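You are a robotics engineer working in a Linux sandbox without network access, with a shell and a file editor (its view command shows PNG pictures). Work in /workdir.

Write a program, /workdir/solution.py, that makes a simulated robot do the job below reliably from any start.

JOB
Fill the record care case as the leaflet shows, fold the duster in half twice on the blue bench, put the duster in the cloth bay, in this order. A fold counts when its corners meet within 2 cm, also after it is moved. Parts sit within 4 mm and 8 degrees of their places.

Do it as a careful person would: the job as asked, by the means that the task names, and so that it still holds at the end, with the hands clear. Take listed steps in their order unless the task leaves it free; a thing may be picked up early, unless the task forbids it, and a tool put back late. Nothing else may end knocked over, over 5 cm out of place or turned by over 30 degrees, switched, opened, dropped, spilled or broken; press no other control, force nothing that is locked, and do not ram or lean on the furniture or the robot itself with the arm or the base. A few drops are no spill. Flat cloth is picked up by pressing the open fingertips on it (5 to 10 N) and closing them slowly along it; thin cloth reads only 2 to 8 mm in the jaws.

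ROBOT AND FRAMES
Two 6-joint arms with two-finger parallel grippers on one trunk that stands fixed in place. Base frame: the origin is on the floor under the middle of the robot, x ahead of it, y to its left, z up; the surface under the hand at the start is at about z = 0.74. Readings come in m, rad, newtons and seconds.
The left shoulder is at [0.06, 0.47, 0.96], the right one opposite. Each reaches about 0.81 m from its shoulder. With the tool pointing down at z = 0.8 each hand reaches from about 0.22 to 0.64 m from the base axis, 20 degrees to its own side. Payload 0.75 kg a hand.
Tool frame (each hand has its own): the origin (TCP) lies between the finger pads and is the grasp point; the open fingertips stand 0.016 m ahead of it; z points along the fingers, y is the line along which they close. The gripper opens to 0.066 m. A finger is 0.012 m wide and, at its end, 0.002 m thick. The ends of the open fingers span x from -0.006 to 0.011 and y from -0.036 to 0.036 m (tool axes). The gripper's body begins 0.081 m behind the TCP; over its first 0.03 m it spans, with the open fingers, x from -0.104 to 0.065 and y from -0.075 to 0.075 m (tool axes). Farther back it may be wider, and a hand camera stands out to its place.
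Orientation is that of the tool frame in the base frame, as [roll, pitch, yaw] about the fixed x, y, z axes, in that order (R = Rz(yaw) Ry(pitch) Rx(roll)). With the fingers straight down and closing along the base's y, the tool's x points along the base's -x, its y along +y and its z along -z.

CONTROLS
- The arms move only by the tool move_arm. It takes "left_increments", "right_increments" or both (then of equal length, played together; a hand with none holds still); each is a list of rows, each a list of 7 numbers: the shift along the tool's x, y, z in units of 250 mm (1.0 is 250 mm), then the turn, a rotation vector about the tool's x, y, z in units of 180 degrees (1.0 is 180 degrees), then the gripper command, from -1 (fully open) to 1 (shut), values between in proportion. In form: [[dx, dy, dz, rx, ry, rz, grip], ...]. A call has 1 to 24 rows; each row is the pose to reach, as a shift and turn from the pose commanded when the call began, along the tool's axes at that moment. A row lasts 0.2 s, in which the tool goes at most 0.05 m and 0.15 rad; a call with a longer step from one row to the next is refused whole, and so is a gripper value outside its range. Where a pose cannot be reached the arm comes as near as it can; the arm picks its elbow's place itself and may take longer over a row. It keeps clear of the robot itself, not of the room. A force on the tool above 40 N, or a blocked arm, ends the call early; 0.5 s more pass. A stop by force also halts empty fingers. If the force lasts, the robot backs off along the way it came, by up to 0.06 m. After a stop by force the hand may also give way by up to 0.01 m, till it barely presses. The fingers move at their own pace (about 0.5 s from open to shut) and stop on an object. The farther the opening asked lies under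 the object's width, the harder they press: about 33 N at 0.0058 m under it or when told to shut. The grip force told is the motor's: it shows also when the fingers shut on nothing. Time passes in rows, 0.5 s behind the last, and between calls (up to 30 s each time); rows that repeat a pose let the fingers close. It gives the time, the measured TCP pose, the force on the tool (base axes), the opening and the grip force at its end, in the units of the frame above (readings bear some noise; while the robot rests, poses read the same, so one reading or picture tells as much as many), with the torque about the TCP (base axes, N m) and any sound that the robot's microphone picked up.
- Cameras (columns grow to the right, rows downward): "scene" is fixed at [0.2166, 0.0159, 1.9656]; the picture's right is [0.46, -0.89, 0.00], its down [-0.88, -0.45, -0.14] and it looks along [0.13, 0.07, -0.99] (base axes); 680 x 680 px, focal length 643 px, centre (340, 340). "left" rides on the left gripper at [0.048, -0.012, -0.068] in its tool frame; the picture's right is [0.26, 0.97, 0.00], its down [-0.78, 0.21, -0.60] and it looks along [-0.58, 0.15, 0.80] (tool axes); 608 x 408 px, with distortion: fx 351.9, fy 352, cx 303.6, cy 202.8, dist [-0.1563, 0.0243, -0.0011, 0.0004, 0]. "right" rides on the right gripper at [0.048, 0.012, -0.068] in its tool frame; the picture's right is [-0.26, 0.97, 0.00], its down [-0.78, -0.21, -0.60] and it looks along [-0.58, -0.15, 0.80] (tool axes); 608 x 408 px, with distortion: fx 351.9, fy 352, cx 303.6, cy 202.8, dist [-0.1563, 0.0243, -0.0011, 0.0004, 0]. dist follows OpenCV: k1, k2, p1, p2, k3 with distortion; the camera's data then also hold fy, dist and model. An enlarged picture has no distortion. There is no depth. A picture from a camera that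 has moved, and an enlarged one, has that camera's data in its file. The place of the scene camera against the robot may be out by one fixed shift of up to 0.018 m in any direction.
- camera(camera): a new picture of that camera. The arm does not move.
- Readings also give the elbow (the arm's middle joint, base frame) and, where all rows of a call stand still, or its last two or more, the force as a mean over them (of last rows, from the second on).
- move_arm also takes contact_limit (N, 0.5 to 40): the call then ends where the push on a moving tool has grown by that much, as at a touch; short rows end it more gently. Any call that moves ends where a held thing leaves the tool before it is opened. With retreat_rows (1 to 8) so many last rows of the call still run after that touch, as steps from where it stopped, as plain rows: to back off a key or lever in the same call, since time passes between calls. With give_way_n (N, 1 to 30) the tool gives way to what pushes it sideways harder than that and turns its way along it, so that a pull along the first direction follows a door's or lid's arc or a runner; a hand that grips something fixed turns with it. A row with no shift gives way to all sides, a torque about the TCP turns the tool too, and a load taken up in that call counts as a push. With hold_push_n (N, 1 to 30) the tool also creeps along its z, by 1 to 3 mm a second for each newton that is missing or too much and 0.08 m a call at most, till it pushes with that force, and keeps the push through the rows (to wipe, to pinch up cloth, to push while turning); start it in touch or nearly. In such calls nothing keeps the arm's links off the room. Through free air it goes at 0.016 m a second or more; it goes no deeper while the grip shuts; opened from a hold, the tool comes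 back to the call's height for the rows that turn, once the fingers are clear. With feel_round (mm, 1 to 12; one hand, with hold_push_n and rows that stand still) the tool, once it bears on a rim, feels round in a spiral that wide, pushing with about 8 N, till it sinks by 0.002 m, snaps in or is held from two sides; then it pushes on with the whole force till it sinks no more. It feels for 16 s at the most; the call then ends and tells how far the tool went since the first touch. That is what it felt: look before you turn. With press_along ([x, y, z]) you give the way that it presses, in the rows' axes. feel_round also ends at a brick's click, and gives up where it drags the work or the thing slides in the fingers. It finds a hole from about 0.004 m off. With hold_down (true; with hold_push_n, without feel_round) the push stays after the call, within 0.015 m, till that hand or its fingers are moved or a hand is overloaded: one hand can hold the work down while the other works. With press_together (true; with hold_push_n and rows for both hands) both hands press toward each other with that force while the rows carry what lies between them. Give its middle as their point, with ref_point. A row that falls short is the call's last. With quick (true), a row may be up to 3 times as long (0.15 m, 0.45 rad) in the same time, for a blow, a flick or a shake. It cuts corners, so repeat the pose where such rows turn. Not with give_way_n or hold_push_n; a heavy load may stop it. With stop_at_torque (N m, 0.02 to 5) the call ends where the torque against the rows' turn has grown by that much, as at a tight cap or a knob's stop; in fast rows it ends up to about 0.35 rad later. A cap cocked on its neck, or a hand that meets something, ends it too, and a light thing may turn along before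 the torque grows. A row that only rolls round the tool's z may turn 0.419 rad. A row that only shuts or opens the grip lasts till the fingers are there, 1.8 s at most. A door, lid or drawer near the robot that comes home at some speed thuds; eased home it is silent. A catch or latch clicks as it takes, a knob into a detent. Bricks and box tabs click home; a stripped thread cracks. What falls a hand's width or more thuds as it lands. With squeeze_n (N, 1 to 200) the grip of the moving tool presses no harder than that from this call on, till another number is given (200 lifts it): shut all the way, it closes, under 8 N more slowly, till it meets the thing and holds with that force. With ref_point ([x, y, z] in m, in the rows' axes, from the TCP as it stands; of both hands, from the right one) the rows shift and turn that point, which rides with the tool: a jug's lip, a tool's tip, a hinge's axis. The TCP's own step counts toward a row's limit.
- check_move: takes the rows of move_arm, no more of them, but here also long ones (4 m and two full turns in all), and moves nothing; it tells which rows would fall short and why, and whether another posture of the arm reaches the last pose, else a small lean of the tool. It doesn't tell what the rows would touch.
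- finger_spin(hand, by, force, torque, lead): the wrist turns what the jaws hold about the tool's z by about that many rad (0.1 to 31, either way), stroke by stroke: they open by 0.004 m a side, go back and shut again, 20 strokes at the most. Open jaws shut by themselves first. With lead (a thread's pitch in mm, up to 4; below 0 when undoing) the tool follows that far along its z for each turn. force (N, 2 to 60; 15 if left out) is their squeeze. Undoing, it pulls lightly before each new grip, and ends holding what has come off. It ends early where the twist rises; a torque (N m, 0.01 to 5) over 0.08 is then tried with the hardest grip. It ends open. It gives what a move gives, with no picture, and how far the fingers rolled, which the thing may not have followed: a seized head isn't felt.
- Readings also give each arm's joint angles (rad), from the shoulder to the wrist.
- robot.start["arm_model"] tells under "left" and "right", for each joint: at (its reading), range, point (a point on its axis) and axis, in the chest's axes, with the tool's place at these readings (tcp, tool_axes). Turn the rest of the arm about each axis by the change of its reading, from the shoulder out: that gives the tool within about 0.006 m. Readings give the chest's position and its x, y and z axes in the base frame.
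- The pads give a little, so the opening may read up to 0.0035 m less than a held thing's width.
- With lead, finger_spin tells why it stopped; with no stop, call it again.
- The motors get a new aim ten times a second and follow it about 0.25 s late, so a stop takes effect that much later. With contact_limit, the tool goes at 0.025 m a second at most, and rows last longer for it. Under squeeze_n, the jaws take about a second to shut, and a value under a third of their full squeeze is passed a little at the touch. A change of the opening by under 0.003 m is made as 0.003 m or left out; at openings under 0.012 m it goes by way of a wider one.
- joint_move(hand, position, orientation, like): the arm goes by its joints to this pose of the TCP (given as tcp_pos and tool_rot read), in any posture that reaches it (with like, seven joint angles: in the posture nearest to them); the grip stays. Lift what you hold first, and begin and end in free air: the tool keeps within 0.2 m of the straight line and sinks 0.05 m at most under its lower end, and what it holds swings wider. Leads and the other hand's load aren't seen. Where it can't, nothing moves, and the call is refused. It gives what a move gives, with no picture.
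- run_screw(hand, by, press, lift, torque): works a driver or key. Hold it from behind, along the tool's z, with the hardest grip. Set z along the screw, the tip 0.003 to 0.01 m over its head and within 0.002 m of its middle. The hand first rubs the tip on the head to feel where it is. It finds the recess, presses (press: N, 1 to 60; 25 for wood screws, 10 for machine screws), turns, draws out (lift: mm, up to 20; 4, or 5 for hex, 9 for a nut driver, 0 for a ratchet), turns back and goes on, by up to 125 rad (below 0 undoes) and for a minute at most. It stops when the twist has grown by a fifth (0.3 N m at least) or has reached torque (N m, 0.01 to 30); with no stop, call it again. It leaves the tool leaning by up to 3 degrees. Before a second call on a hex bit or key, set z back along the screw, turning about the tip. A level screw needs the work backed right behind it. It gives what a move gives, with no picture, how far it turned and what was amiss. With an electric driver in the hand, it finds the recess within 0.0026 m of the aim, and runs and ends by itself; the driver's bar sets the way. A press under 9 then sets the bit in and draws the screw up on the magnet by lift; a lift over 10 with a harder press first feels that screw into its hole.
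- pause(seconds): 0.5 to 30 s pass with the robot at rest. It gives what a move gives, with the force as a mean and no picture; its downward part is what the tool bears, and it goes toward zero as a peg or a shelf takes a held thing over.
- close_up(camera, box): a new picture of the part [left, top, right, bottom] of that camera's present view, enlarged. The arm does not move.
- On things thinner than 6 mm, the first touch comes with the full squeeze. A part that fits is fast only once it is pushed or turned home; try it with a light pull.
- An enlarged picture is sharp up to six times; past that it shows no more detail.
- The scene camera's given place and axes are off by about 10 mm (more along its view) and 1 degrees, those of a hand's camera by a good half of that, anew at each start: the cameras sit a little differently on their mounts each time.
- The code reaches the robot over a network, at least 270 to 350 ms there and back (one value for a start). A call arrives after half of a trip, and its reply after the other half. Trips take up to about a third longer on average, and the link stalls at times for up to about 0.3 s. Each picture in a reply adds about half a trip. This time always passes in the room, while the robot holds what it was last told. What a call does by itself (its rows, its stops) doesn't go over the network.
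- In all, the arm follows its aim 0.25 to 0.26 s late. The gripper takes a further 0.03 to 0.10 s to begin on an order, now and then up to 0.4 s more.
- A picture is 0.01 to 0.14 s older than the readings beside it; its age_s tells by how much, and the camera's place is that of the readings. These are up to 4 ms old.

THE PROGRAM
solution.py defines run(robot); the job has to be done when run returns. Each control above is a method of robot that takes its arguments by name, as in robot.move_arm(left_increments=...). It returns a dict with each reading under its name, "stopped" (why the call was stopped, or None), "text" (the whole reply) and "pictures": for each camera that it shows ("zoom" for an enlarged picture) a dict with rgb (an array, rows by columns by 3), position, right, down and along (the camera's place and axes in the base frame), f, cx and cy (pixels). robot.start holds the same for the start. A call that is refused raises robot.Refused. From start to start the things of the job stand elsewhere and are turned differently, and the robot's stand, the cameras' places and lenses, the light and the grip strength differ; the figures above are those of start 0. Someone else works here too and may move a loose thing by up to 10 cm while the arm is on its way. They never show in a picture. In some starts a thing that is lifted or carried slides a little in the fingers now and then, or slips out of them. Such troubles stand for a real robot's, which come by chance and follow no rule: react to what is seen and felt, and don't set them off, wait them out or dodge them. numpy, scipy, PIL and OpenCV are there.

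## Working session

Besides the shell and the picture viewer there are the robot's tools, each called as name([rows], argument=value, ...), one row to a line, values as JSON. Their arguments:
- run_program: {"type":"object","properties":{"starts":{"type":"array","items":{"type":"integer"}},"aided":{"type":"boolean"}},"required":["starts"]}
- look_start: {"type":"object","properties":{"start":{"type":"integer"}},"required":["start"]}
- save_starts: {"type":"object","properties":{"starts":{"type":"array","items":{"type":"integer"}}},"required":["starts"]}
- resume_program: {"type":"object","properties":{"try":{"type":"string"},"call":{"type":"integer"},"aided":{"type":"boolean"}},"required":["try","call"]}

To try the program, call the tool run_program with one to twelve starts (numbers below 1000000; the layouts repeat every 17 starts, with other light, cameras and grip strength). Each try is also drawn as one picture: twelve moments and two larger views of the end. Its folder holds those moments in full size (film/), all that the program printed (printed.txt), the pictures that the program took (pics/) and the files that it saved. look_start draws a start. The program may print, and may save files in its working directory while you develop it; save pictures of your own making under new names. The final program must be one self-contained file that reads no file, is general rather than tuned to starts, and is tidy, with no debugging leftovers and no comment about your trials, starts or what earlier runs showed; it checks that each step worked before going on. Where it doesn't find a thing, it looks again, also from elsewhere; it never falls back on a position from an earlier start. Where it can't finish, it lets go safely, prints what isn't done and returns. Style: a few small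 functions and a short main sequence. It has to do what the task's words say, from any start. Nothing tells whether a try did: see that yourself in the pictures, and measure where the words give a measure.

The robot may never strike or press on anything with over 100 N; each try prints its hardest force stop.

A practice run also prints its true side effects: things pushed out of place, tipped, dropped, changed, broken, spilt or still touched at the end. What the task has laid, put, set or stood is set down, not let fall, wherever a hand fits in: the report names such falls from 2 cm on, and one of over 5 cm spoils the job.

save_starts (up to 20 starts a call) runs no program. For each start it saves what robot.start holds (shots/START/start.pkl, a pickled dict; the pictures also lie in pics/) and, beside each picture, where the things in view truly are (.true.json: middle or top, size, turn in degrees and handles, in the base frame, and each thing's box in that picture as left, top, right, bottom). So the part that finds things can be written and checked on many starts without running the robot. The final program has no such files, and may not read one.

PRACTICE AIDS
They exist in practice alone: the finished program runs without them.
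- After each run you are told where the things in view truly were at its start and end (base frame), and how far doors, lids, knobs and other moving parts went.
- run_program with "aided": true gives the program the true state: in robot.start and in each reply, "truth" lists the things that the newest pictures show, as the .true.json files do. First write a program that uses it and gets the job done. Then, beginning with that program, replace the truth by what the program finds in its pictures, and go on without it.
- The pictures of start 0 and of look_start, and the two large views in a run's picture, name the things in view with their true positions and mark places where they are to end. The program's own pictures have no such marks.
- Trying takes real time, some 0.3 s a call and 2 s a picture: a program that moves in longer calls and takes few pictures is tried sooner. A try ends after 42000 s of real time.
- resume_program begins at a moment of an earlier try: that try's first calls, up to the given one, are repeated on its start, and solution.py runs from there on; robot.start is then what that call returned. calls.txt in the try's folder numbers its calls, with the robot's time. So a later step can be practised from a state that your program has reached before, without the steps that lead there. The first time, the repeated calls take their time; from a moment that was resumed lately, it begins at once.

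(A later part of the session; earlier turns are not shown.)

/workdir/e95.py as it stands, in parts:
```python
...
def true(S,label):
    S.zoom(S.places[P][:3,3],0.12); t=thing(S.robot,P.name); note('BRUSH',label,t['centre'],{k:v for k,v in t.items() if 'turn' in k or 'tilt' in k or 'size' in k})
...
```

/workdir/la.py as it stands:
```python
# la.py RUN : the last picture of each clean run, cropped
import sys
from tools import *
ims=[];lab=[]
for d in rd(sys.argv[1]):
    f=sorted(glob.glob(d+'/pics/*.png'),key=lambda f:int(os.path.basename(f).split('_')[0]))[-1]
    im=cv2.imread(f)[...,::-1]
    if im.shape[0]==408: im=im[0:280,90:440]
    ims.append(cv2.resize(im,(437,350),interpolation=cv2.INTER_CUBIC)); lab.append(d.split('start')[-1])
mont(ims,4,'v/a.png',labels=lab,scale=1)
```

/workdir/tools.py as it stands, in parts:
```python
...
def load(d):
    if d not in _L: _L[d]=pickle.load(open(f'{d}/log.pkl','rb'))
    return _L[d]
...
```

View /workdir/v/a.png

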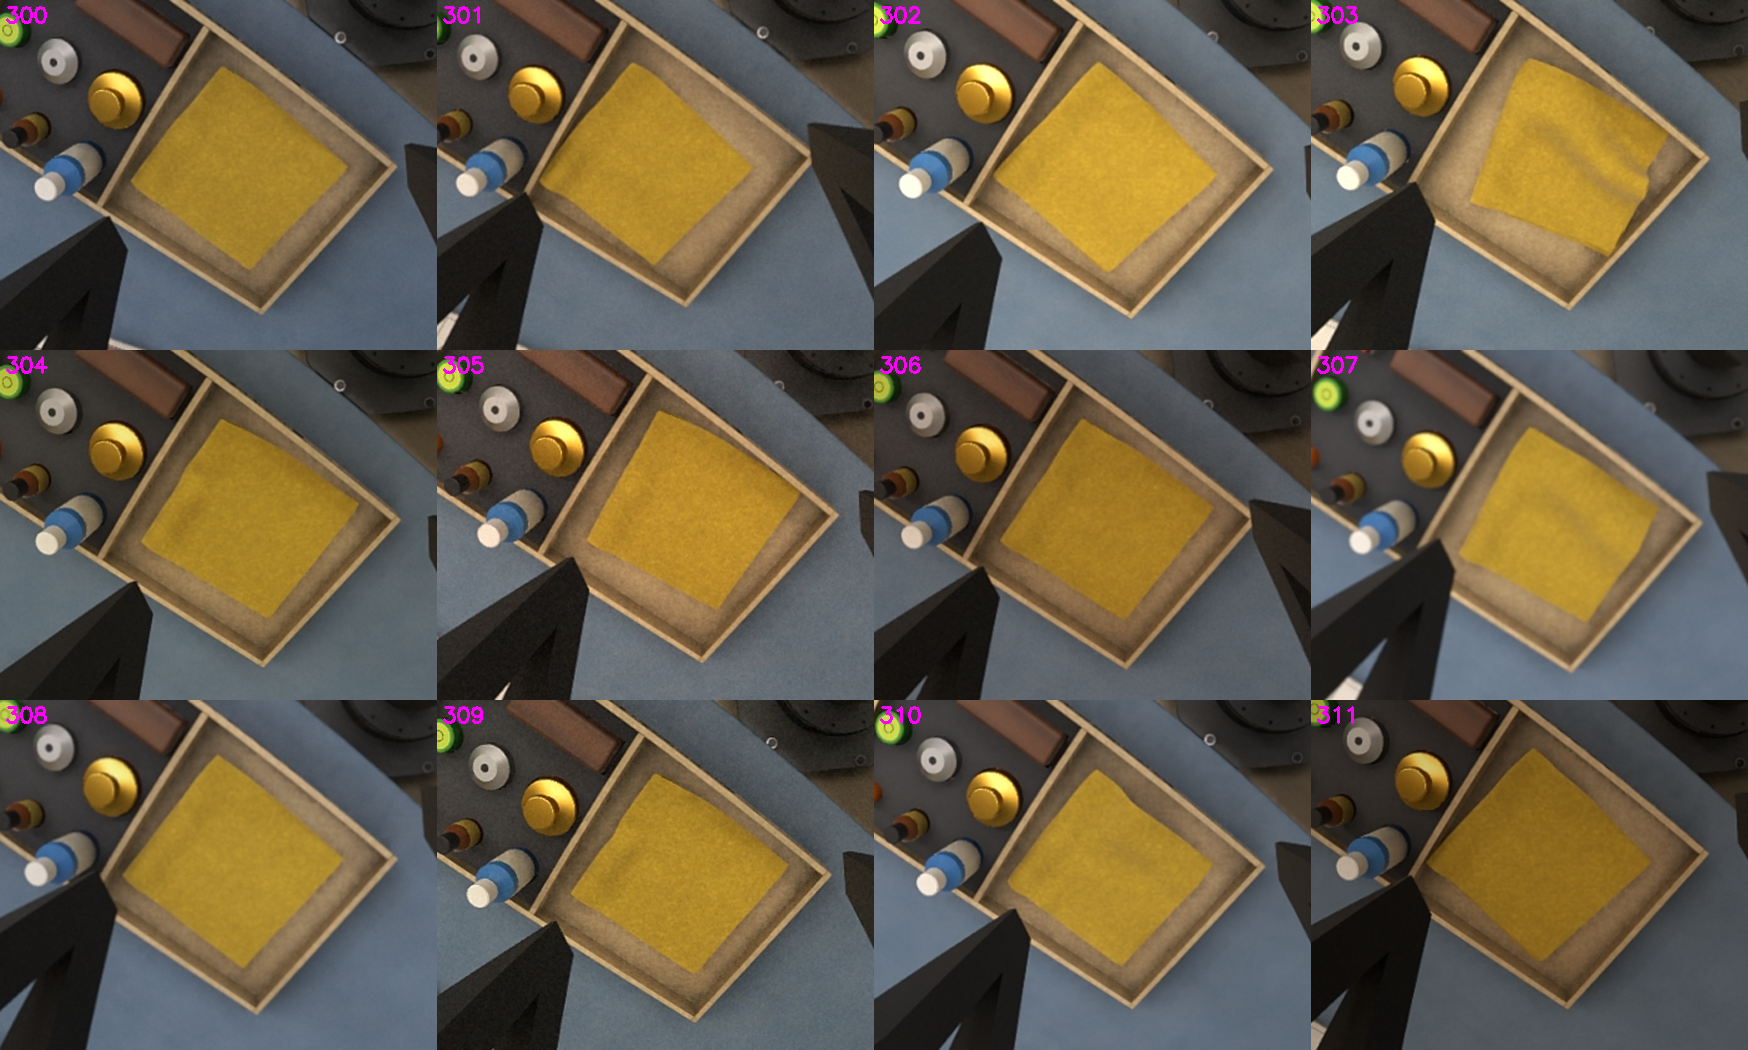

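run_program(starts=[312,313,314,315,316,329,330,331,332,333,334,335])

```text
start 312: the program ran to its end; ended at 1063 s after 422 calls; force stops 0; side effects: none; picture: runs/225_start312/film.png
truly, at the start (base frame, m): wash bottle middle [0.654, -0.119, 0.788], turned -104.0 degrees; stylus fluid bottle middle [0.691, -0.204, 0.771], turned -108.0 degrees; stylus brush middle [0.551, -0.305, 0.761], turned -102.0 degrees; record weight middle [0.633, -0.049, 0.762], turned -87.0 degrees; single adapter middle [0.566, -0.147, 0.754], turned -69.0 degrees; bubble level middle [0.608, -0.239, 0.753], turned -111.0 degrees; record brush middle [0.545, -0.042, 0.755], turned -100.0 degrees; spare stylus pod middle [0.548, -0.225, 0.756], turned -54.0 degrees; duster middle [0.47, 0.271, 0.742], its own corners [[0.301, 0.39, 0.741], [0.341, 0.115, 0.741], [0.637, 0.146, 0.741], [0.594, 0.438, 0.741]], 98% lying open; blue bench top [0.625, 0.1, 0.74], turned -90.0 degrees; cloth bay top [0.4, -0.071, 0.746], turned -90.0 degrees; record care case middle [0.4, -0.155, 0.755], turned -90.0 degrees
truly, at the end (base frame, m): wash bottle middle [0.469, -0.199, 0.794], turned 0.0 degrees; stylus fluid bottle middle [0.469, -0.255, 0.777], turned -166.0 degrees; stylus brush middle [0.469, -0.307, 0.767], turned -12.0 degrees; record weight middle [0.403, -0.202, 0.768], turned -42.0 degrees; single adapter middle [0.401, -0.263, 0.76], turned -9.0 degrees; bubble level middle [0.403, -0.311, 0.759], turned 145.0 degrees; record brush middle [0.335, -0.224, 0.761], turned 90.0 degrees; spare stylus pod middle [0.335, -0.308, 0.762], turned 0.0 degrees; duster middle [0.409, -0.078, 0.748], its own corners [[0.49, -0.018, 0.747], [0.485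, -0.015, 0.749], [0.487, -0.014, 0.748], [0.488, -0.015, 0.747]], 26% lying open; blue bench top [0.625, 0.1, 0.74], turned -90.0 degrees; cloth bay top [0.401, -0.07, 0.746], turned -90.0 degrees

start 313: the program ran to its end; ended at 936 s after 372 calls; force stops 0; side effects: none; picture: runs/225_start313/film.png
truly, at the start (base frame, m): wash bottle middle [0.683, -0.301, 0.788], turned -70.0 degrees; stylus fluid bottle middle [0.623, -0.301, 0.771], turned -59.0 degrees; stylus brush middle [0.65, -0.492, 0.761], turned -99.0 degrees; record weight middle [0.635, -0.212, 0.762], turned -78.0 degrees; single adapter middle [0.541, -0.311, 0.754], turned -95.0 degrees; bubble level middle [0.613, -0.451, 0.753], turned -89.0 degrees; record brush middle [0.543, -0.22, 0.755], turned -88.0 degrees; spare stylus pod middle [0.684, -0.413, 0.756], turned -61.0 degrees; duster middle [0.47, 0.071, 0.742], its own corners [[0.301, 0.19, 0.741], [0.341, -0.085, 0.741], [0.637, -0.054, 0.741], [0.594, 0.238, 0.741]], 98% lying open; blue bench top [0.625, -0.1, 0.74], turned -90.0 degrees; cloth bay top [0.4, -0.271, 0.746], turned -90.0 degrees; record care case middle [0.4, -0.355, 0.755], turned -90.0 degrees
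truly, at the end (base frame, m): wash bottle middle [0.466, -0.4, 0.794], turned -129.0 degrees; stylus fluid bottle middle [0.466, -0.458, 0.777], turned -73.0 degrees; stylus brush middle [0.466, -0.508, 0.767], turned 171.0 degrees; record weight middle [0.399, -0.405, 0.768], turned -4.0 degrees; single adapter middle [0.4, -0.463, 0.76], turned -155.0 degrees; bubble level middle [0.4, -0.512, 0.759], turned -148.0 degrees; record brush middle [0.335, -0.425, 0.761], turned -90.0 degrees; spare stylus pod middle [0.334, -0.509, 0.762], turned 0.0 degrees; duster middle [0.408, -0.279, 0.748], its own corners [[0.488, -0.219, 0.747], [0.485, -0.219, 0.749], [0.487, -0.217, 0.748], [0.487, -0.218, 0.747]], 26% lying open; blue bench top [0.625, -0.1, 0.74], turned -90.0 degrees; cloth bay top [0.4, -0.271, 0.746], turned -90.0 degrees; record care case middle [0.4, -0.355, 0.755], turned -90.0 degrees

start 314: the program ran to its end; ended at 1026 s after 410 calls; force stops 0; side effects: none; picture: runs/225_start314/film.png
truly, at the start (base frame, m): wash bottle middle [0.616, -0.142, 0.788], turned -70.0 degrees; stylus fluid bottle middle [0.6, -0.244, 0.771], turned -57.0 degrees; stylus brush middle [0.507, -0.371, 0.761], turned -93.0 degrees; record weight middle [0.55, -0.088, 0.762], turned -85.0 degrees; single adapter middle [0.551, -0.167, 0.754], turned -82.0 degrees; bubble level middle [0.548, -0.248, 0.753], turned -85.0 degrees; record brush middle [0.567, 0.009, 0.755], turned -91.0 degrees; spare stylus pod middle [0.62, -0.322, 0.756], turned -108.0 degrees; duster middle [0.47, 0.271, 0.742], its own corners [[0.301, 0.39, 0.741], [0.341, 0.115, 0.741], [0.637, 0.146, 0.741], [0.594, 0.438, 0.741]], 98% lying open; blue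 bench top [0.625, 0.1, 0.74], turned -90.0 degrees; cloth bay top [0.4, -0.071, 0.746], turned -90.0 degrees; record care case middle [0.4, -0.155, 0.755], turned -90.0 degrees
truly, at the end (base frame, m): wash bottle middle [0.465, -0.2, 0.794], turned -100.0 degrees; stylus fluid bottle middle [0.466, -0.256, 0.777], turned -64.0 degrees; stylus brush middle [0.466, -0.308, 0.767], turned 56.0 degrees; record weight middle [0.401, -0.204, 0.768], turned -39.0 degrees; single adapter middle [0.401, -0.263, 0.76], turned -37.0 degrees; bubble level middle [0.399, -0.313, 0.759], turned 4.0 degrees; record brush middle [0.335, -0.224, 0.761], turned 90.0 degrees; spare stylus pod middle [0.335, -0.308, 0.762], turned 90.0 degrees; duster middle [0.389, -0.071, 0.749], its own corners [[0.463, 0.003, 0.747], [0.447, 0.006, 0.75], [0.448, 0.006, 0.749], [0.458, 0.004, 0.747]], 27% lying open; blue bench top [0.625, 0.1, 0.74], turned -90.0 degrees; cloth bay top [0.4, -0.071, 0.746], turned -90.0 degrees

start 315: the program ran to its end; ended at 1257 s after 499 calls; force stops 0; side effects: none; picture: runs/225_start315/film.png
truly, at the start (base frame, m): wash bottle middle [0.633, -0.164, 0.788], turned -69.0 degrees; stylus fluid bottle middle [0.696, -0.206, 0.771], turned -76.0 degrees; stylus brush middle [0.576, -0.208, 0.761], turned -60.0 degrees; record weight middle [0.643, -0.058, 0.762], turned -104.0 degrees; single adapter middle [0.543, -0.125, 0.754], turned -114.0 degrees; bubble level middle [0.55, -0.278, 0.753], turned -62.0 degrees; record brush middle [0.564, 0.064, 0.755], turned -78.0 degrees; spare stylus pod middle [0.644, -0.343, 0.756], turned -113.0 degrees; duster middle [0.47, 0.271, 0.742], its own corners [[0.301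, 0.39, 0.741], [0.341, 0.115, 0.741], [0.637, 0.146, 0.741], [0.594, 0.439, 0.741]], 98% lying open; blue bench top [0.625, 0.1, 0.74], turned -90.0 degrees; cloth bay top [0.4, -0.071, 0.746], turned -90.0 degrees; record care case middle [0.4, -0.155, 0.755], turned -90.0 degrees
truly, at the end (base frame, m): wash bottle middle [0.468, -0.2, 0.794], turned -23.0 degrees; stylus fluid bottle middle [0.47, -0.255, 0.777], turned -14.0 degrees; stylus brush middle [0.468, -0.307, 0.767], turned 1.0 degrees; record weight middle [0.402, -0.202, 0.768], turned -72.0 degrees; single adapter middle [0.403, -0.262, 0.76], turned -54.0 degrees; bubble level middle [0.402, -0.311, 0.759], turned 29.0 degrees; record brush middle [0.337, -0.223, 0.761], turned -89.0 degrees; spare stylus pod middle [0.337, -0.308, 0.762], turned -180.0 degrees; duster middle [0.399, -0.062, 0.748], its own corners [[0.467, 0.012, 0.747], [0.462, 0.011, 0.75], [0.463, 0.015, 0.748], [0.466, 0.013, 0.747]], 26% lying open; blue bench top [0.625, 0.1, 0.74], turned -90.0 degrees; cloth bay top [0.402, -0.07, 0.746], turned -90.0 degrees

start 316: the program ran to its end; ended at 1019 s after 402 calls; force stops 0; side effects: none; picture: runs/225_start316/film.png
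truly, at the start (base frame, m): wash bottle middle [0.626, -0.09, 0.788], turned -96.0 degrees; stylus fluid bottle middle [0.606, -0.249, 0.771], turned -94.0 degrees; stylus brush middle [0.486, -0.365, 0.761], turned -86.0 degrees; record weight middle [0.555, -0.09, 0.762], turned -82.0 degrees; single adapter middle [0.629, -0.156, 0.754], turned -88.0 degrees; bubble level middle [0.549, -0.235, 0.753], turned -74.0 degrees; record brush middle [0.542, 0.041, 0.755], turned -88.0 degrees; spare stylus pod middle [0.611, -0.318, 0.756], turned -96.0 degrees; duster middle [0.47, 0.271, 0.742], its own corners [[0.301, 0.39, 0.741], [0.341, 0.115, 0.741], [0.637, 0.146, 0.741], [0.594, 0.439, 0.741]], 98% lying open; blue bench top [0.625, 0.1, 0.74], turned -90.0 degrees; cloth bay top [0.4, -0.071, 0.746], turned -90.0 degrees; record care case middle [0.4, -0.155, 0.755], turned -90.0 degrees
truly, at the end (base frame, m): wash bottle middle [0.467, -0.2, 0.794], turned -52.0 degrees; stylus fluid bottle middle [0.466, -0.256, 0.777], turned -109.0 degrees; stylus brush middle [0.466, -0.309, 0.767], turned -86.0 degrees; record weight middle [0.401, -0.204, 0.768], turned -53.0 degrees; single adapter middle [0.399, -0.263, 0.76], turned 150.0 degrees; bubble level middle [0.401, -0.313, 0.759], turned 15.0 degrees; record brush middle [0.334, -0.225, 0.761], turned -90.0 degrees; spare stylus pod middle [0.335, -0.308, 0.762], turned 0.0 degrees; duster middle [0.411, -0.087, 0.749], its own corners [[0.494, -0.033, 0.747], [0.493, -0.033, 0.75], [0.495, -0.03, 0.749], [0.494, -0.032, 0.748]], 26% lying open; blue bench top [0.625, 0.1, 0.74], turned -90.0 degrees; cloth bay top [0.4, -0.071, 0.746], turned -90.0 degrees

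start 329: the program ran to its end; ended at 1018 s after 415 calls; force stops 0; side effects: none; picture: runs/225_start329/film.png
truly, at the start (base frame, m): wash bottle middle [0.654, -0.119, 0.788], turned -104.0 degrees; stylus fluid bottle middle [0.691, -0.204, 0.771], turned -108.0 degrees; stylus brush middle [0.551, -0.305, 0.761], turned -102.0 degrees; record weight middle [0.633, -0.049, 0.762], turned -87.0 degrees; single adapter middle [0.566, -0.147, 0.754], turned -69.0 degrees; bubble level middle [0.608, -0.239, 0.753], turned -111.0 degrees; record brush middle [0.545, -0.042, 0.755], turned -100.0 degrees; spare stylus pod middle [0.548, -0.225, 0.756], turned -54.0 degrees; duster middle [0.47, 0.271, 0.742], its own corners [[0.301, 0.39, 0.741], [0.341, 0.115, 0.741], [0.637, 0.146, 0.741], [0.594, 0.438, 0.741]], 98% lying open; blue bench top [0.625, 0.1, 0.74], turned -90.0 degrees; cloth bay top [0.4, -0.071, 0.746], turned -90.0 degrees; record care case middle [0.4, -0.155, 0.755], turned -90.0 degrees
truly, at the end (base frame, m): wash bottle middle [0.465, -0.201, 0.794], turned -164.0 degrees; stylus fluid bottle middle [0.467, -0.257, 0.777], turned -169.0 degrees; stylus brush middle [0.466, -0.309, 0.767], turned -12.0 degrees; record weight middle [0.401, -0.204, 0.768], turned -101.0 degrees; single adapter middle [0.4, -0.264, 0.76], turned -9.0 degrees; bubble level middle [0.4, -0.312, 0.759], turned 143.0 degrees; record brush middle [0.334, -0.225, 0.761], turned 90.0 degrees; spare stylus pod middle [0.335, -0.308, 0.762], turned 1.0 degrees; duster middle [0.386, -0.069, 0.751], its own corners [[0.447, 0.011, 0.747], [0.436, 0.007, 0.75], [0.437, 0.014, 0.749], [0.444, 0.012, 0.747]], 25% lying open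; blue bench top [0.625, 0.1, 0.74], turned -90.0 degrees; cloth bay top [0.4, -0.071, 0.746], turned -90.0 degrees

start 330: the program ran to its end; ended at 985 s after 387 calls; force stops 0; side effects: none; picture: runs/225_start330/film.png
truly, at the start (base frame, m): wash bottle middle [0.683, -0.301, 0.788], turned -70.0 degrees; stylus fluid bottle middle [0.623, -0.301, 0.771], turned -59.0 degrees; stylus brush middle [0.65, -0.492, 0.761], turned -99.0 degrees; record weight middle [0.635, -0.212, 0.762], turned -78.0 degrees; single adapter middle [0.541, -0.311, 0.754], turned -95.0 degrees; bubble level middle [0.613, -0.451, 0.753], turned -89.0 degrees; record brush middle [0.543, -0.22, 0.755], turned -88.0 degrees; spare stylus pod middle [0.684, -0.413, 0.756], turned -61.0 degrees; duster middle [0.47, 0.071, 0.742], its own corners [[0.301, 0.19, 0.741], [0.341, -0.085, 0.741], [0.637, -0.054, 0.741], [0.594, 0.238, 0.741]], 98% lying open; blue bench top [0.625, -0.1, 0.74], turned -90.0 degrees; cloth bay top [0.4, -0.271, 0.746], turned -90.0 degrees; record care case middle [0.4, -0.355, 0.755], turned -90.0 degrees
truly, at the end (base frame, m): wash bottle middle [0.467, -0.401, 0.794], turned -126.0 degrees; stylus fluid bottle middle [0.468, -0.457, 0.777], turned -33.0 degrees; stylus brush middle [0.468, -0.508, 0.767], turned 170.0 degrees; record weight middle [0.402, -0.404, 0.768], turned -4.0 degrees; single adapter middle [0.402, -0.464, 0.76], turned -158.0 degrees; bubble level middle [0.401, -0.513, 0.759], turned -150.0 degrees; record brush middle [0.336, -0.424, 0.761], turned -90.0 degrees; spare stylus pod middle [0.335, -0.51, 0.762], turned 1.0 degrees; duster middle [0.409, -0.28, 0.748], its own corners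 [[0.491, -0.222, 0.747], [0.488, -0.221, 0.749], [0.489, -0.218, 0.748], [0.489, -0.219, 0.747]], 26% lying open; blue bench top [0.625, -0.1, 0.74], turned -90.0 degrees; cloth bay top [0.401, -0.271, 0.746], turned -90.0 degrees; record care case middle [0.401, -0.355, 0.755], turned -90.0 degrees

start 331: the program ran to its end; ended at 971 s after 390 calls; force stops 0; side effects: none; picture: runs/225_start331/film.png
truly, at the start (base frame, m): wash bottle middle [0.616, -0.142, 0.788], turned -70.0 degrees; stylus fluid bottle middle [0.6, -0.244, 0.771], turned -57.0 degrees; stylus brush middle [0.507, -0.371, 0.761], turned -93.0 degrees; record weight middle [0.55, -0.088, 0.762], turned -85.0 degrees; single adapter middle [0.551, -0.167, 0.754], turned -82.0 degrees; bubble level middle [0.548, -0.248, 0.753], turned -85.0 degrees; record brush middle [0.567, 0.009, 0.755], turned -91.0 degrees; spare stylus pod middle [0.62, -0.322, 0.756], turned -108.0 degrees; duster middle [0.47, 0.271, 0.742], its own corners [[0.301, 0.39, 0.741], [0.341, 0.115, 0.741], [0.637, 0.146, 0.741], [0.594, 0.438, 0.741]], 98% lying open; blue bench top [0.625, 0.1, 0.74], turned -90.0 degrees; cloth bay top [0.4, -0.071, 0.746], turned -90.0 degrees; record care case middle [0.4, -0.155, 0.755], turned -90.0 degrees
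truly, at the end (base frame, m): wash bottle middle [0.466, -0.201, 0.794], turned -101.0 degrees; stylus fluid bottle middle [0.467, -0.257, 0.777], turned -57.0 degrees; stylus brush middle [0.467, -0.309, 0.767], turned 57.0 degrees; record weight middle [0.401, -0.204, 0.768], turned -85.0 degrees; single adapter middle [0.401, -0.265, 0.76], turned -37.0 degrees; bubble level middle [0.4, -0.313, 0.759], turned 7.0 degrees; record brush middle [0.335, -0.225, 0.761], turned 90.0 degrees; spare stylus pod middle [0.334, -0.309, 0.762], turned 90.0 degrees; duster middle [0.41, -0.084, 0.748], its own corners [[0.492, -0.03, 0.747], [0.491, -0.033, 0.75], [0.491, -0.021, 0.748], [0.489, -0.021, 0.747]], 26% lying open; blue bench top [0.625, 0.1, 0.74], turned -90.0 degrees; cloth bay top [0.4, -0.071, 0.746], turned -90.0 degrees

start 332: the program ran to its end; ended at 1159 s after 462 calls; force stops 0; side effects: none; picture: runs/225_start332/film.png
truly, at the start (base frame, m): wash bottle middle [0.633, -0.164, 0.788], turned -69.0 degrees; stylus fluid bottle middle [0.695, -0.207, 0.771], turned -76.0 degrees; stylus brush middle [0.576, -0.209, 0.761], turned -60.0 degrees; record weight middle [0.642, -0.058, 0.762], turned -104.0 degrees; single adapter middle [0.543, -0.126, 0.754], turned -114.0 degrees; bubble level middle [0.549, -0.278, 0.753], turned -62.0 degrees; record brush middle [0.564, 0.064, 0.755], turned -78.0 degrees; spare stylus pod middle [0.644, -0.343, 0.756], turned -113.0 degrees; duster middle [0.47, 0.271, 0.742], its own corners [[0.301, 0.39, 0.741], [0.341, 0.115, 0.741], [0.637, 0.146, 0.741], [0.594, 0.438, 0.741]], 98% lying open; blue bench top [0.625, 0.1, 0.74], turned -90.0 degrees; cloth bay top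 [0.4, -0.071, 0.746], turned -90.0 degrees; record care case middle [0.4, -0.155, 0.755], turned -90.0 degrees
truly, at the end (base frame, m): wash bottle middle [0.468, -0.201, 0.794], turned -24.0 degrees; stylus fluid bottle middle [0.467, -0.257, 0.777], turned -30.0 degrees; stylus brush middle [0.467, -0.309, 0.767], turned 10.0 degrees; record weight middle [0.4, -0.205, 0.768], turned -58.0 degrees; single adapter middle [0.401, -0.264, 0.76], turned -39.0 degrees; bubble level middle [0.4, -0.314, 0.759], turned 28.0 degrees; record brush middle [0.335, -0.224, 0.761], turned 90.0 degrees; spare stylus pod middle [0.335, -0.308, 0.762], turned -180.0 degrees; duster middle [0.406, -0.077, 0.748], its own corners [[0.485, -0.015, 0.747], [0.482, -0.015, 0.75], [0.483, -0.014, 0.748], [0.483, -0.014, 0.747]], 26% lying open; blue bench top [0.625, 0.1, 0.74], turned -90.0 degrees; cloth bay top [0.4, -0.071, 0.746], turned -90.0 degrees

start 333: the program ran to its end; ended at 1063 s after 428 calls; force stops 0; side effects: none; picture: runs/225_start333/film.png
truly, at the start (base frame, m): wash bottle middle [0.626, -0.09, 0.788], turned -96.0 degrees; stylus fluid bottle middle [0.606, -0.249, 0.771], turned -94.0 degrees; stylus brush middle [0.486, -0.365, 0.761], turned -86.0 degrees; record weight middle [0.555, -0.09, 0.762], turned -82.0 degrees; single adapter middle [0.629, -0.157, 0.754], turned -88.0 degrees; bubble level middle [0.549, -0.235, 0.753], turned -74.0 degrees; record brush middle [0.542, 0.041, 0.755], turned -88.0 degrees; spare stylus pod middle [0.611, -0.318, 0.756], turned -96.0 degrees; duster middle [0.47, 0.271, 0.742], its own corners [[0.301, 0.39, 0.741], [0.341, 0.115, 0.741], [0.637, 0.146, 0.741],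 [0.594, 0.438, 0.741]], 98% lying open; blue bench top [0.625, 0.1, 0.74], turned -90.0 degrees; cloth bay top [0.4, -0.071, 0.746], turned -90.0 degrees; record care case middle [0.4, -0.155, 0.755], turned -90.0 degrees
truly, at the end (base frame, m): wash bottle middle [0.467, -0.202, 0.794], turned -56.0 degrees; stylus fluid bottle middle [0.467, -0.257, 0.777], turned -108.0 degrees; stylus brush middle [0.466, -0.31, 0.767], turned -86.0 degrees; record weight middle [0.401, -0.204, 0.768], turned -28.0 degrees; single adapter middle [0.401, -0.265, 0.76], turned 153.0 degrees; bubble level middle [0.4, -0.313, 0.759], turned 12.0 degrees; record brush middle [0.335, -0.224, 0.761], turned -90.0 degrees; spare stylus pod middle [0.335, -0.309, 0.762], turned 90.0 degrees; duster middle [0.41, -0.082, 0.748], its own corners [[0.493, -0.024, 0.747], [0.486, -0.021, 0.749], [0.489, -0.02, 0.748], [0.49, -0.022, 0.747]], 26% lying open; blue bench top [0.625, 0.1, 0.74], turned -90.0 degrees; cloth bay top [0.4, -0.071, 0.746], turned -90.0 degrees

start 334: the program ran to its end; ended at 951 s after 388 calls; force stops 0; side effects: none; picture: runs/225_start334/film.png
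truly, at the start (base frame, m): wash bottle middle [0.615, -0.135, 0.788], turned -82.0 degrees; stylus fluid bottle middle [0.616, -0.207, 0.771], turned -72.0 degrees; stylus brush middle [0.572, -0.339, 0.761], turned -104.0 degrees; record weight middle [0.55, -0.083, 0.762], turned -79.0 degrees; single adapter middle [0.558, -0.165, 0.754], turned -93.0 degrees; bubble level middle [0.545, -0.278, 0.753], turned -67.0 degrees; record brush middle [0.564, 0.022, 0.755], turned -92.0 degrees; spare stylus pod middle [0.611, -0.286, 0.756], turned -49.0 degrees; duster middle [0.47, 0.271, 0.742], its own corners [[0.301, 0.39, 0.741], [0.341, 0.115, 0.741], [0.637, 0.146, 0.741], [0.594, 0.438, 0.741]], 98% lying open; blue bench top [0.625, 0.1, 0.74], turned -90.0 degrees; cloth bay top [0.4, -0.071, 0.746], turned -90.0 degrees; record care case middle [0.4, -0.155, 0.755], turned -90.0 degrees
truly, at the end (base frame, m): wash bottle middle [0.466, -0.2, 0.794], turned -113.0 degrees; stylus fluid bottle middle [0.466, -0.257, 0.777], turned -117.0 degrees; stylus brush middle [0.467, -0.309, 0.767], turned -28.0 degrees; record weight middle [0.4, -0.204, 0.768], turned -33.0 degrees; single adapter middle [0.401, -0.263, 0.76], turned -47.0 degrees; bubble level middle [0.401, -0.312, 0.759], turned 8.0 degrees; record brush middle [0.334, -0.224, 0.761], turned -90.0 degrees; spare stylus pod middle [0.335, -0.308, 0.762], turned 0.0 degrees; duster middle [0.405, -0.08, 0.748], its own corners [[0.485, -0.021, 0.747], [0.483, -0.021, 0.75], [0.485, -0.018, 0.748], [0.485, -0.018, 0.747]], 26% lying open; blue bench top [0.625, 0.1, 0.74], turned -90.0 degrees; cloth bay top [0.4, -0.071, 0.746], turned -90.0 degrees

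start 335: the program ran to its end; ended at 1039 s after 405 calls; force stops 0; side effects: none; picture: runs/225_start335/film.png
truly, at the start (base frame, m): wash bottle middle [0.63, -0.158, 0.788], turned -56.0 degrees; stylus fluid bottle middle [0.603, -0.238, 0.771], turned -107.0 degrees; stylus brush middle [0.643, -0.224, 0.761], turned -90.0 degrees; record weight middle [0.63, -0.063, 0.762], turned -98.0 degrees; single adapter middle [0.547, -0.183, 0.754], turned -65.0 degrees; bubble level middle [0.534, -0.263, 0.753], turned -95.0 degrees; record brush middle [0.571, 0.073, 0.755], turned -97.0 degrees; spare stylus pod middle [0.634, -0.311, 0.756], turned -86.0 degrees; duster middle [0.47, 0.271, 0.742], its own corners [[0.301, 0.39, 0.741], [0.341, 0.115, 0.741], [0.637, 0.146, 0.741], [0.594, 0.438, 0.741]], 98% lying open; blue bench top [0.625, 0.1, 0.74], turned -90.0 degrees; cloth bay top [0.4, -0.071, 0.746], turned -90.0 degrees; record care case middle [0.4, -0.155, 0.755], turned -90.0 degrees
truly, at the end (base frame, m): wash bottle middle [0.468, -0.2, 0.794], turned -10.0 degrees; stylus fluid bottle middle [0.468, -0.256, 0.777], turned -137.0 degrees; stylus brush middle [0.467, -0.308, 0.767], turned -29.0 degrees; record weight middle [0.401, -0.204, 0.768], turned -53.0 degrees; single adapter middle [0.403, -0.263, 0.76], turned 10.0 degrees; bubble level middle [0.402, -0.313, 0.759], turned -5.0 degrees; record brush middle [0.335, -0.225, 0.761], turned -90.0 degrees; spare stylus pod middle [0.336, -0.308, 0.762], turned 1.0 degrees; duster middle [0.408, -0.08, 0.748], its own corners [[0.489, -0.021, 0.747], [0.485, -0.019, 0.749], [0.487, -0.018, 0.748], [0.488, -0.019, 0.747]], 26% lying open; blue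 bench top [0.625, 0.1, 0.74], turned -90.0 degrees; cloth bay top [0.401, -0.07, 0.746], turned -90.0 degrees
```

```bash
cd /workdir; echo ----; grep -n -i "pod" solution.py | cut -c1-200; echo ----; ls shots | head -3; python3 - <<'E'
import json,glob
f=sorted(glob.glob('shots/*/pics/*scene*.true.json'))[0]
d=json.load(open(f))
items=d if isinstance(d,list) else d.get('things',d)
for t in items:
    print(json.dumps(t)[:420])
E
for d in runs/225_start*; do echo $d $(wc -c < $d/printed.txt); done; python3 la.py 225
```

```text
----
235:    "spare stylus pod": ((-0.066, -0.154), (0.016, 0.016), 0.0),
410:    Part("spare stylus pod", (13.5, 13.5), (13, 30), [
----
0
1
10
{"name": "wash bottle", "centre": [0.678, -0.133, 0.788], "size": [0.034, 0.034, 0.096], "yaw": -106.0, "tilt": 0, "foot_top_z": [0.74, 0.836], "box": [518, 230, 546, 258]}
{"name": "stylus fluid bottle", "centre": [0.601, -0.178, 0.771], "size": [0.024, 0.024, 0.062], "yaw": -86.0, "tilt": 0, "foot_top_z": [0.74, 0.802], "box": [524, 284, 544, 301]}
{"name": "stylus brush", "centre": [0.559, -0.227, 0.761], "size": [0.018, 0.018, 0.043], "yaw": -109.0, "tilt": 0, "foot_top_z": [0.74, 0.783], "box": [539, 318, 554, 330]}
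{"name": "record weight", "centre": [0.553, -0.098, 0.762], "size": [0.05, 0.05, 0.044], "yaw": -86.0, "tilt": 0, "foot_top_z": [0.74, 0.784], "box": [469, 283, 497, 310]}
{"name": "single adapter", "centre": [0.544, -0.159, 0.754], "size": [0.038, 0.038, 0.028], "yaw": -90.0, "tilt": 0, "foot_top_z": [0.74, 0.768], "box": [499, 305, 521, 326]}
{"name": "bubble level", "centre": [0.65, -0.189, 0.753], "size": [0.028, 0.028, 0.026], "yaw": -57.0, "tilt": 0, "foot_top_z": [0.74, 0.766], "box": [539, 265, 558, 282]}
{"name": "record brush", "centre": [0.554, 0.023, 0.755], "size": [0.092, 0.032, 0.03], "yaw": -112.0, "tilt": 0, "foot_top_z": [0.74, 0.77], "box": [405, 243, 449, 291]}
{"name": "spare stylus pod", "centre": [0.63, -0.328, 0.756], "size": [0.03, 0.03, 0.032], "yaw": -48.0, "tilt": 0, "foot_top_z": [0.74, 0.772], "box": [598, 305, 624, 326]}
{"name": "duster", "centre": [0.47, 0.271, 0.742], "corners": [[0.301, 0.39, 0.741], [0.341, 0.115, 0.741], [0.637, 0.146, 0.741], [0.594, 0.438, 0.741]], "top_z": 0.759, "own_corners": [[0.301, 0.39, 0.741], [0.341, 0.115, 0.741], [0.637, 0.146, 0.741], [0.594, 0.438, 0.741]], "lies_open": 0.98, "box": [200, 157, 389, 339]}
{"name": "blue bench", "top": [0.625, 0.1, 0.74], "size": [1.46, 0.71], "yaw": -90.0}
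{"name": "cloth bay", "top": [0.4, -0.071, 0.746], "size": [0.188, 0.191], "yaw": -90.0}
{"name": "record care case", "centre": [0.4, -0.155, 0.755], "size": [0.37, 0.205, 0.03], "yaw": -90.0, "tilt": 0, "foot_top_z": [0.74, 0.77], "box": [363, 287, 590, 477]}
runs/225_start312 0
runs/225_start313 0
runs/225_start314 0
runs/225_start315 0
runs/225_start316 0
runs/225_start329 0
runs/225_start330 0
runs/225_start331 0
runs/225_start332 0
runs/225_start333 0
runs/225_start334 0
runs/225_start335 0
```

View /workdir/runs/225_start314/film.png

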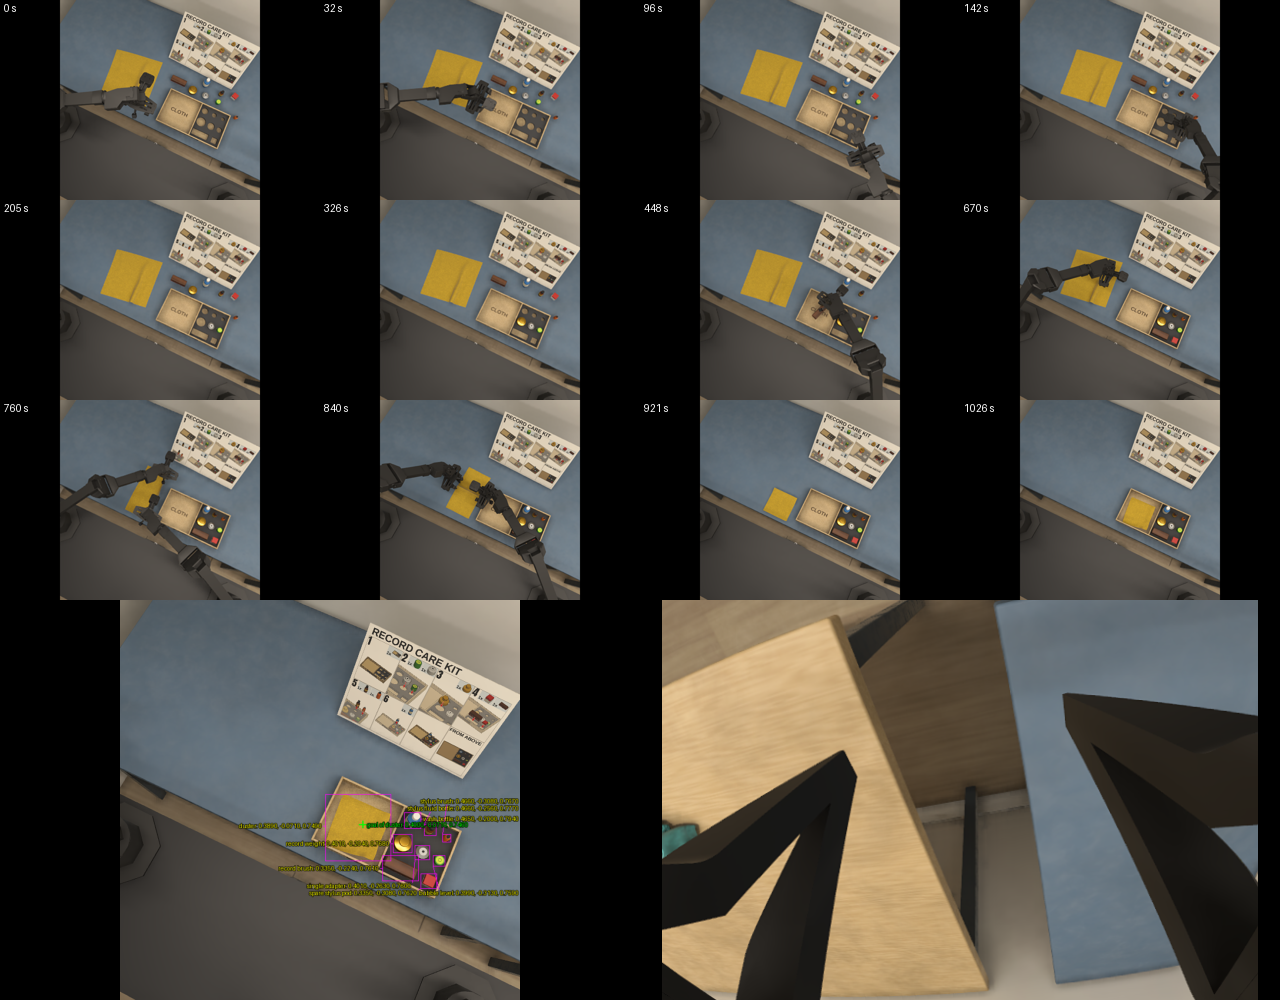

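```bash
cd /workdir && ls runs/204_start235 | head; cat runs/204_start235/printed.txt; sed -n 405,420p solution.py; cat la.py; ls runs/204_start235/pics | tail -4; ls runs/204_start235/film; grep -rl "235" --include=*.txt --include=*.md . 2>/dev/null | grep -v runs | head
```

```text
calls.txt
film
film.png
pics
printed.txt
solution.py
    Part("single adapter", (0, 0), (10.5, 20), [
        (19, 0, "steel"), (19, 20.3, "steel"), (11, 27.6, "bevel"), (3.6, 27.6, "satin"), (0, 27.6, "black")]),
    Part("record weight", (0, 0), (29, 44), [
        (24.9, 0, "bronze"), (24.9, 20.4, "bronze"), (23.6, 21.6, "gold"), (11, 24.2, "gold"), (11, 35.3, "gold"),
        (13.2, 35.3, "gold"), (14, 36.1, "gold"), (14, 42.8, "gold"), (12.8, 44, "gold"), (0, 44, "gold")], load=4.6),
    Part("spare stylus pod", (13.5, 13.5), (13, 30), [
        (0.7, 0, "white"), (1.5, 0.8, "white"), (1.5, 19.8, "white"), (1.2, 20.6, "red"), (1.2, 30.9, "red"),
        (0.3, 31.8, "red"), (-13, 31.8, "red")]),
    Part("record brush", (42, 12), (13, 26), [
        (3.4, 0, "velvet"), (4.2, 0.8, "velvet"), (4.2, 5.5, "velvet"), (3, 7.5, "velvet"), (4, 10.3, "wood"),
        (4, 25.6, "wood"), (2.9, 28.5, "wood"), (0, 29.6, "wood"), (-11.5, 29.6, "wood")]),
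    Part("stylus fluid bottle", (0, 0), (18, 36), [
        (12, 0, "amber"), (12, 15.4, "amber"), (12, 34, "yellow"), (12, 36.1, "amber"), (7.9, 44.8, "amber"),
        (7.9, 61.1, "black"), (7.1, 61.9, "black"), (0, 61.9, "black")]),
    Part("stylus brush", (0, 0), (13, 30), [
        (9, 0, "orange"), (9, 29.6, "orange"), (6, 35.6, "orange"), (5, 35.6, "orange"), (5, 41.7, "black"),
# la.py RUN : the last picture of each clean run, cropped
import sys
from tools import *
ims=[];lab=[]
for d in rd(sys.argv[1]):
    f=sorted(glob.glob(d+'/pics/*.png'),key=lambda f:int(os.path.basename(f).split('_')[0]))[-1]
    im=cv2.imread(f)[...,::-1]
    if im.shape[0]==408: im=im[0:280,90:440]
    ims.append(cv2.resize(im,(437,350),interpolation=cv2.INTER_CUBIC)); lab.append(d.split('start')[-1])
mont(ims,4,'v/a.png',labels=lab,scale=1)
453_zoom.json
453_zoom.png
457_right.json
457_right.png
00_0s.png
01_32s.png
02_92s.png
03_134s.png
04_215s.png
05_302s.png
06_466s.png
07_645s.png
08_761s.png
09_847s.png
10_928s.png
11_1033s.png
```

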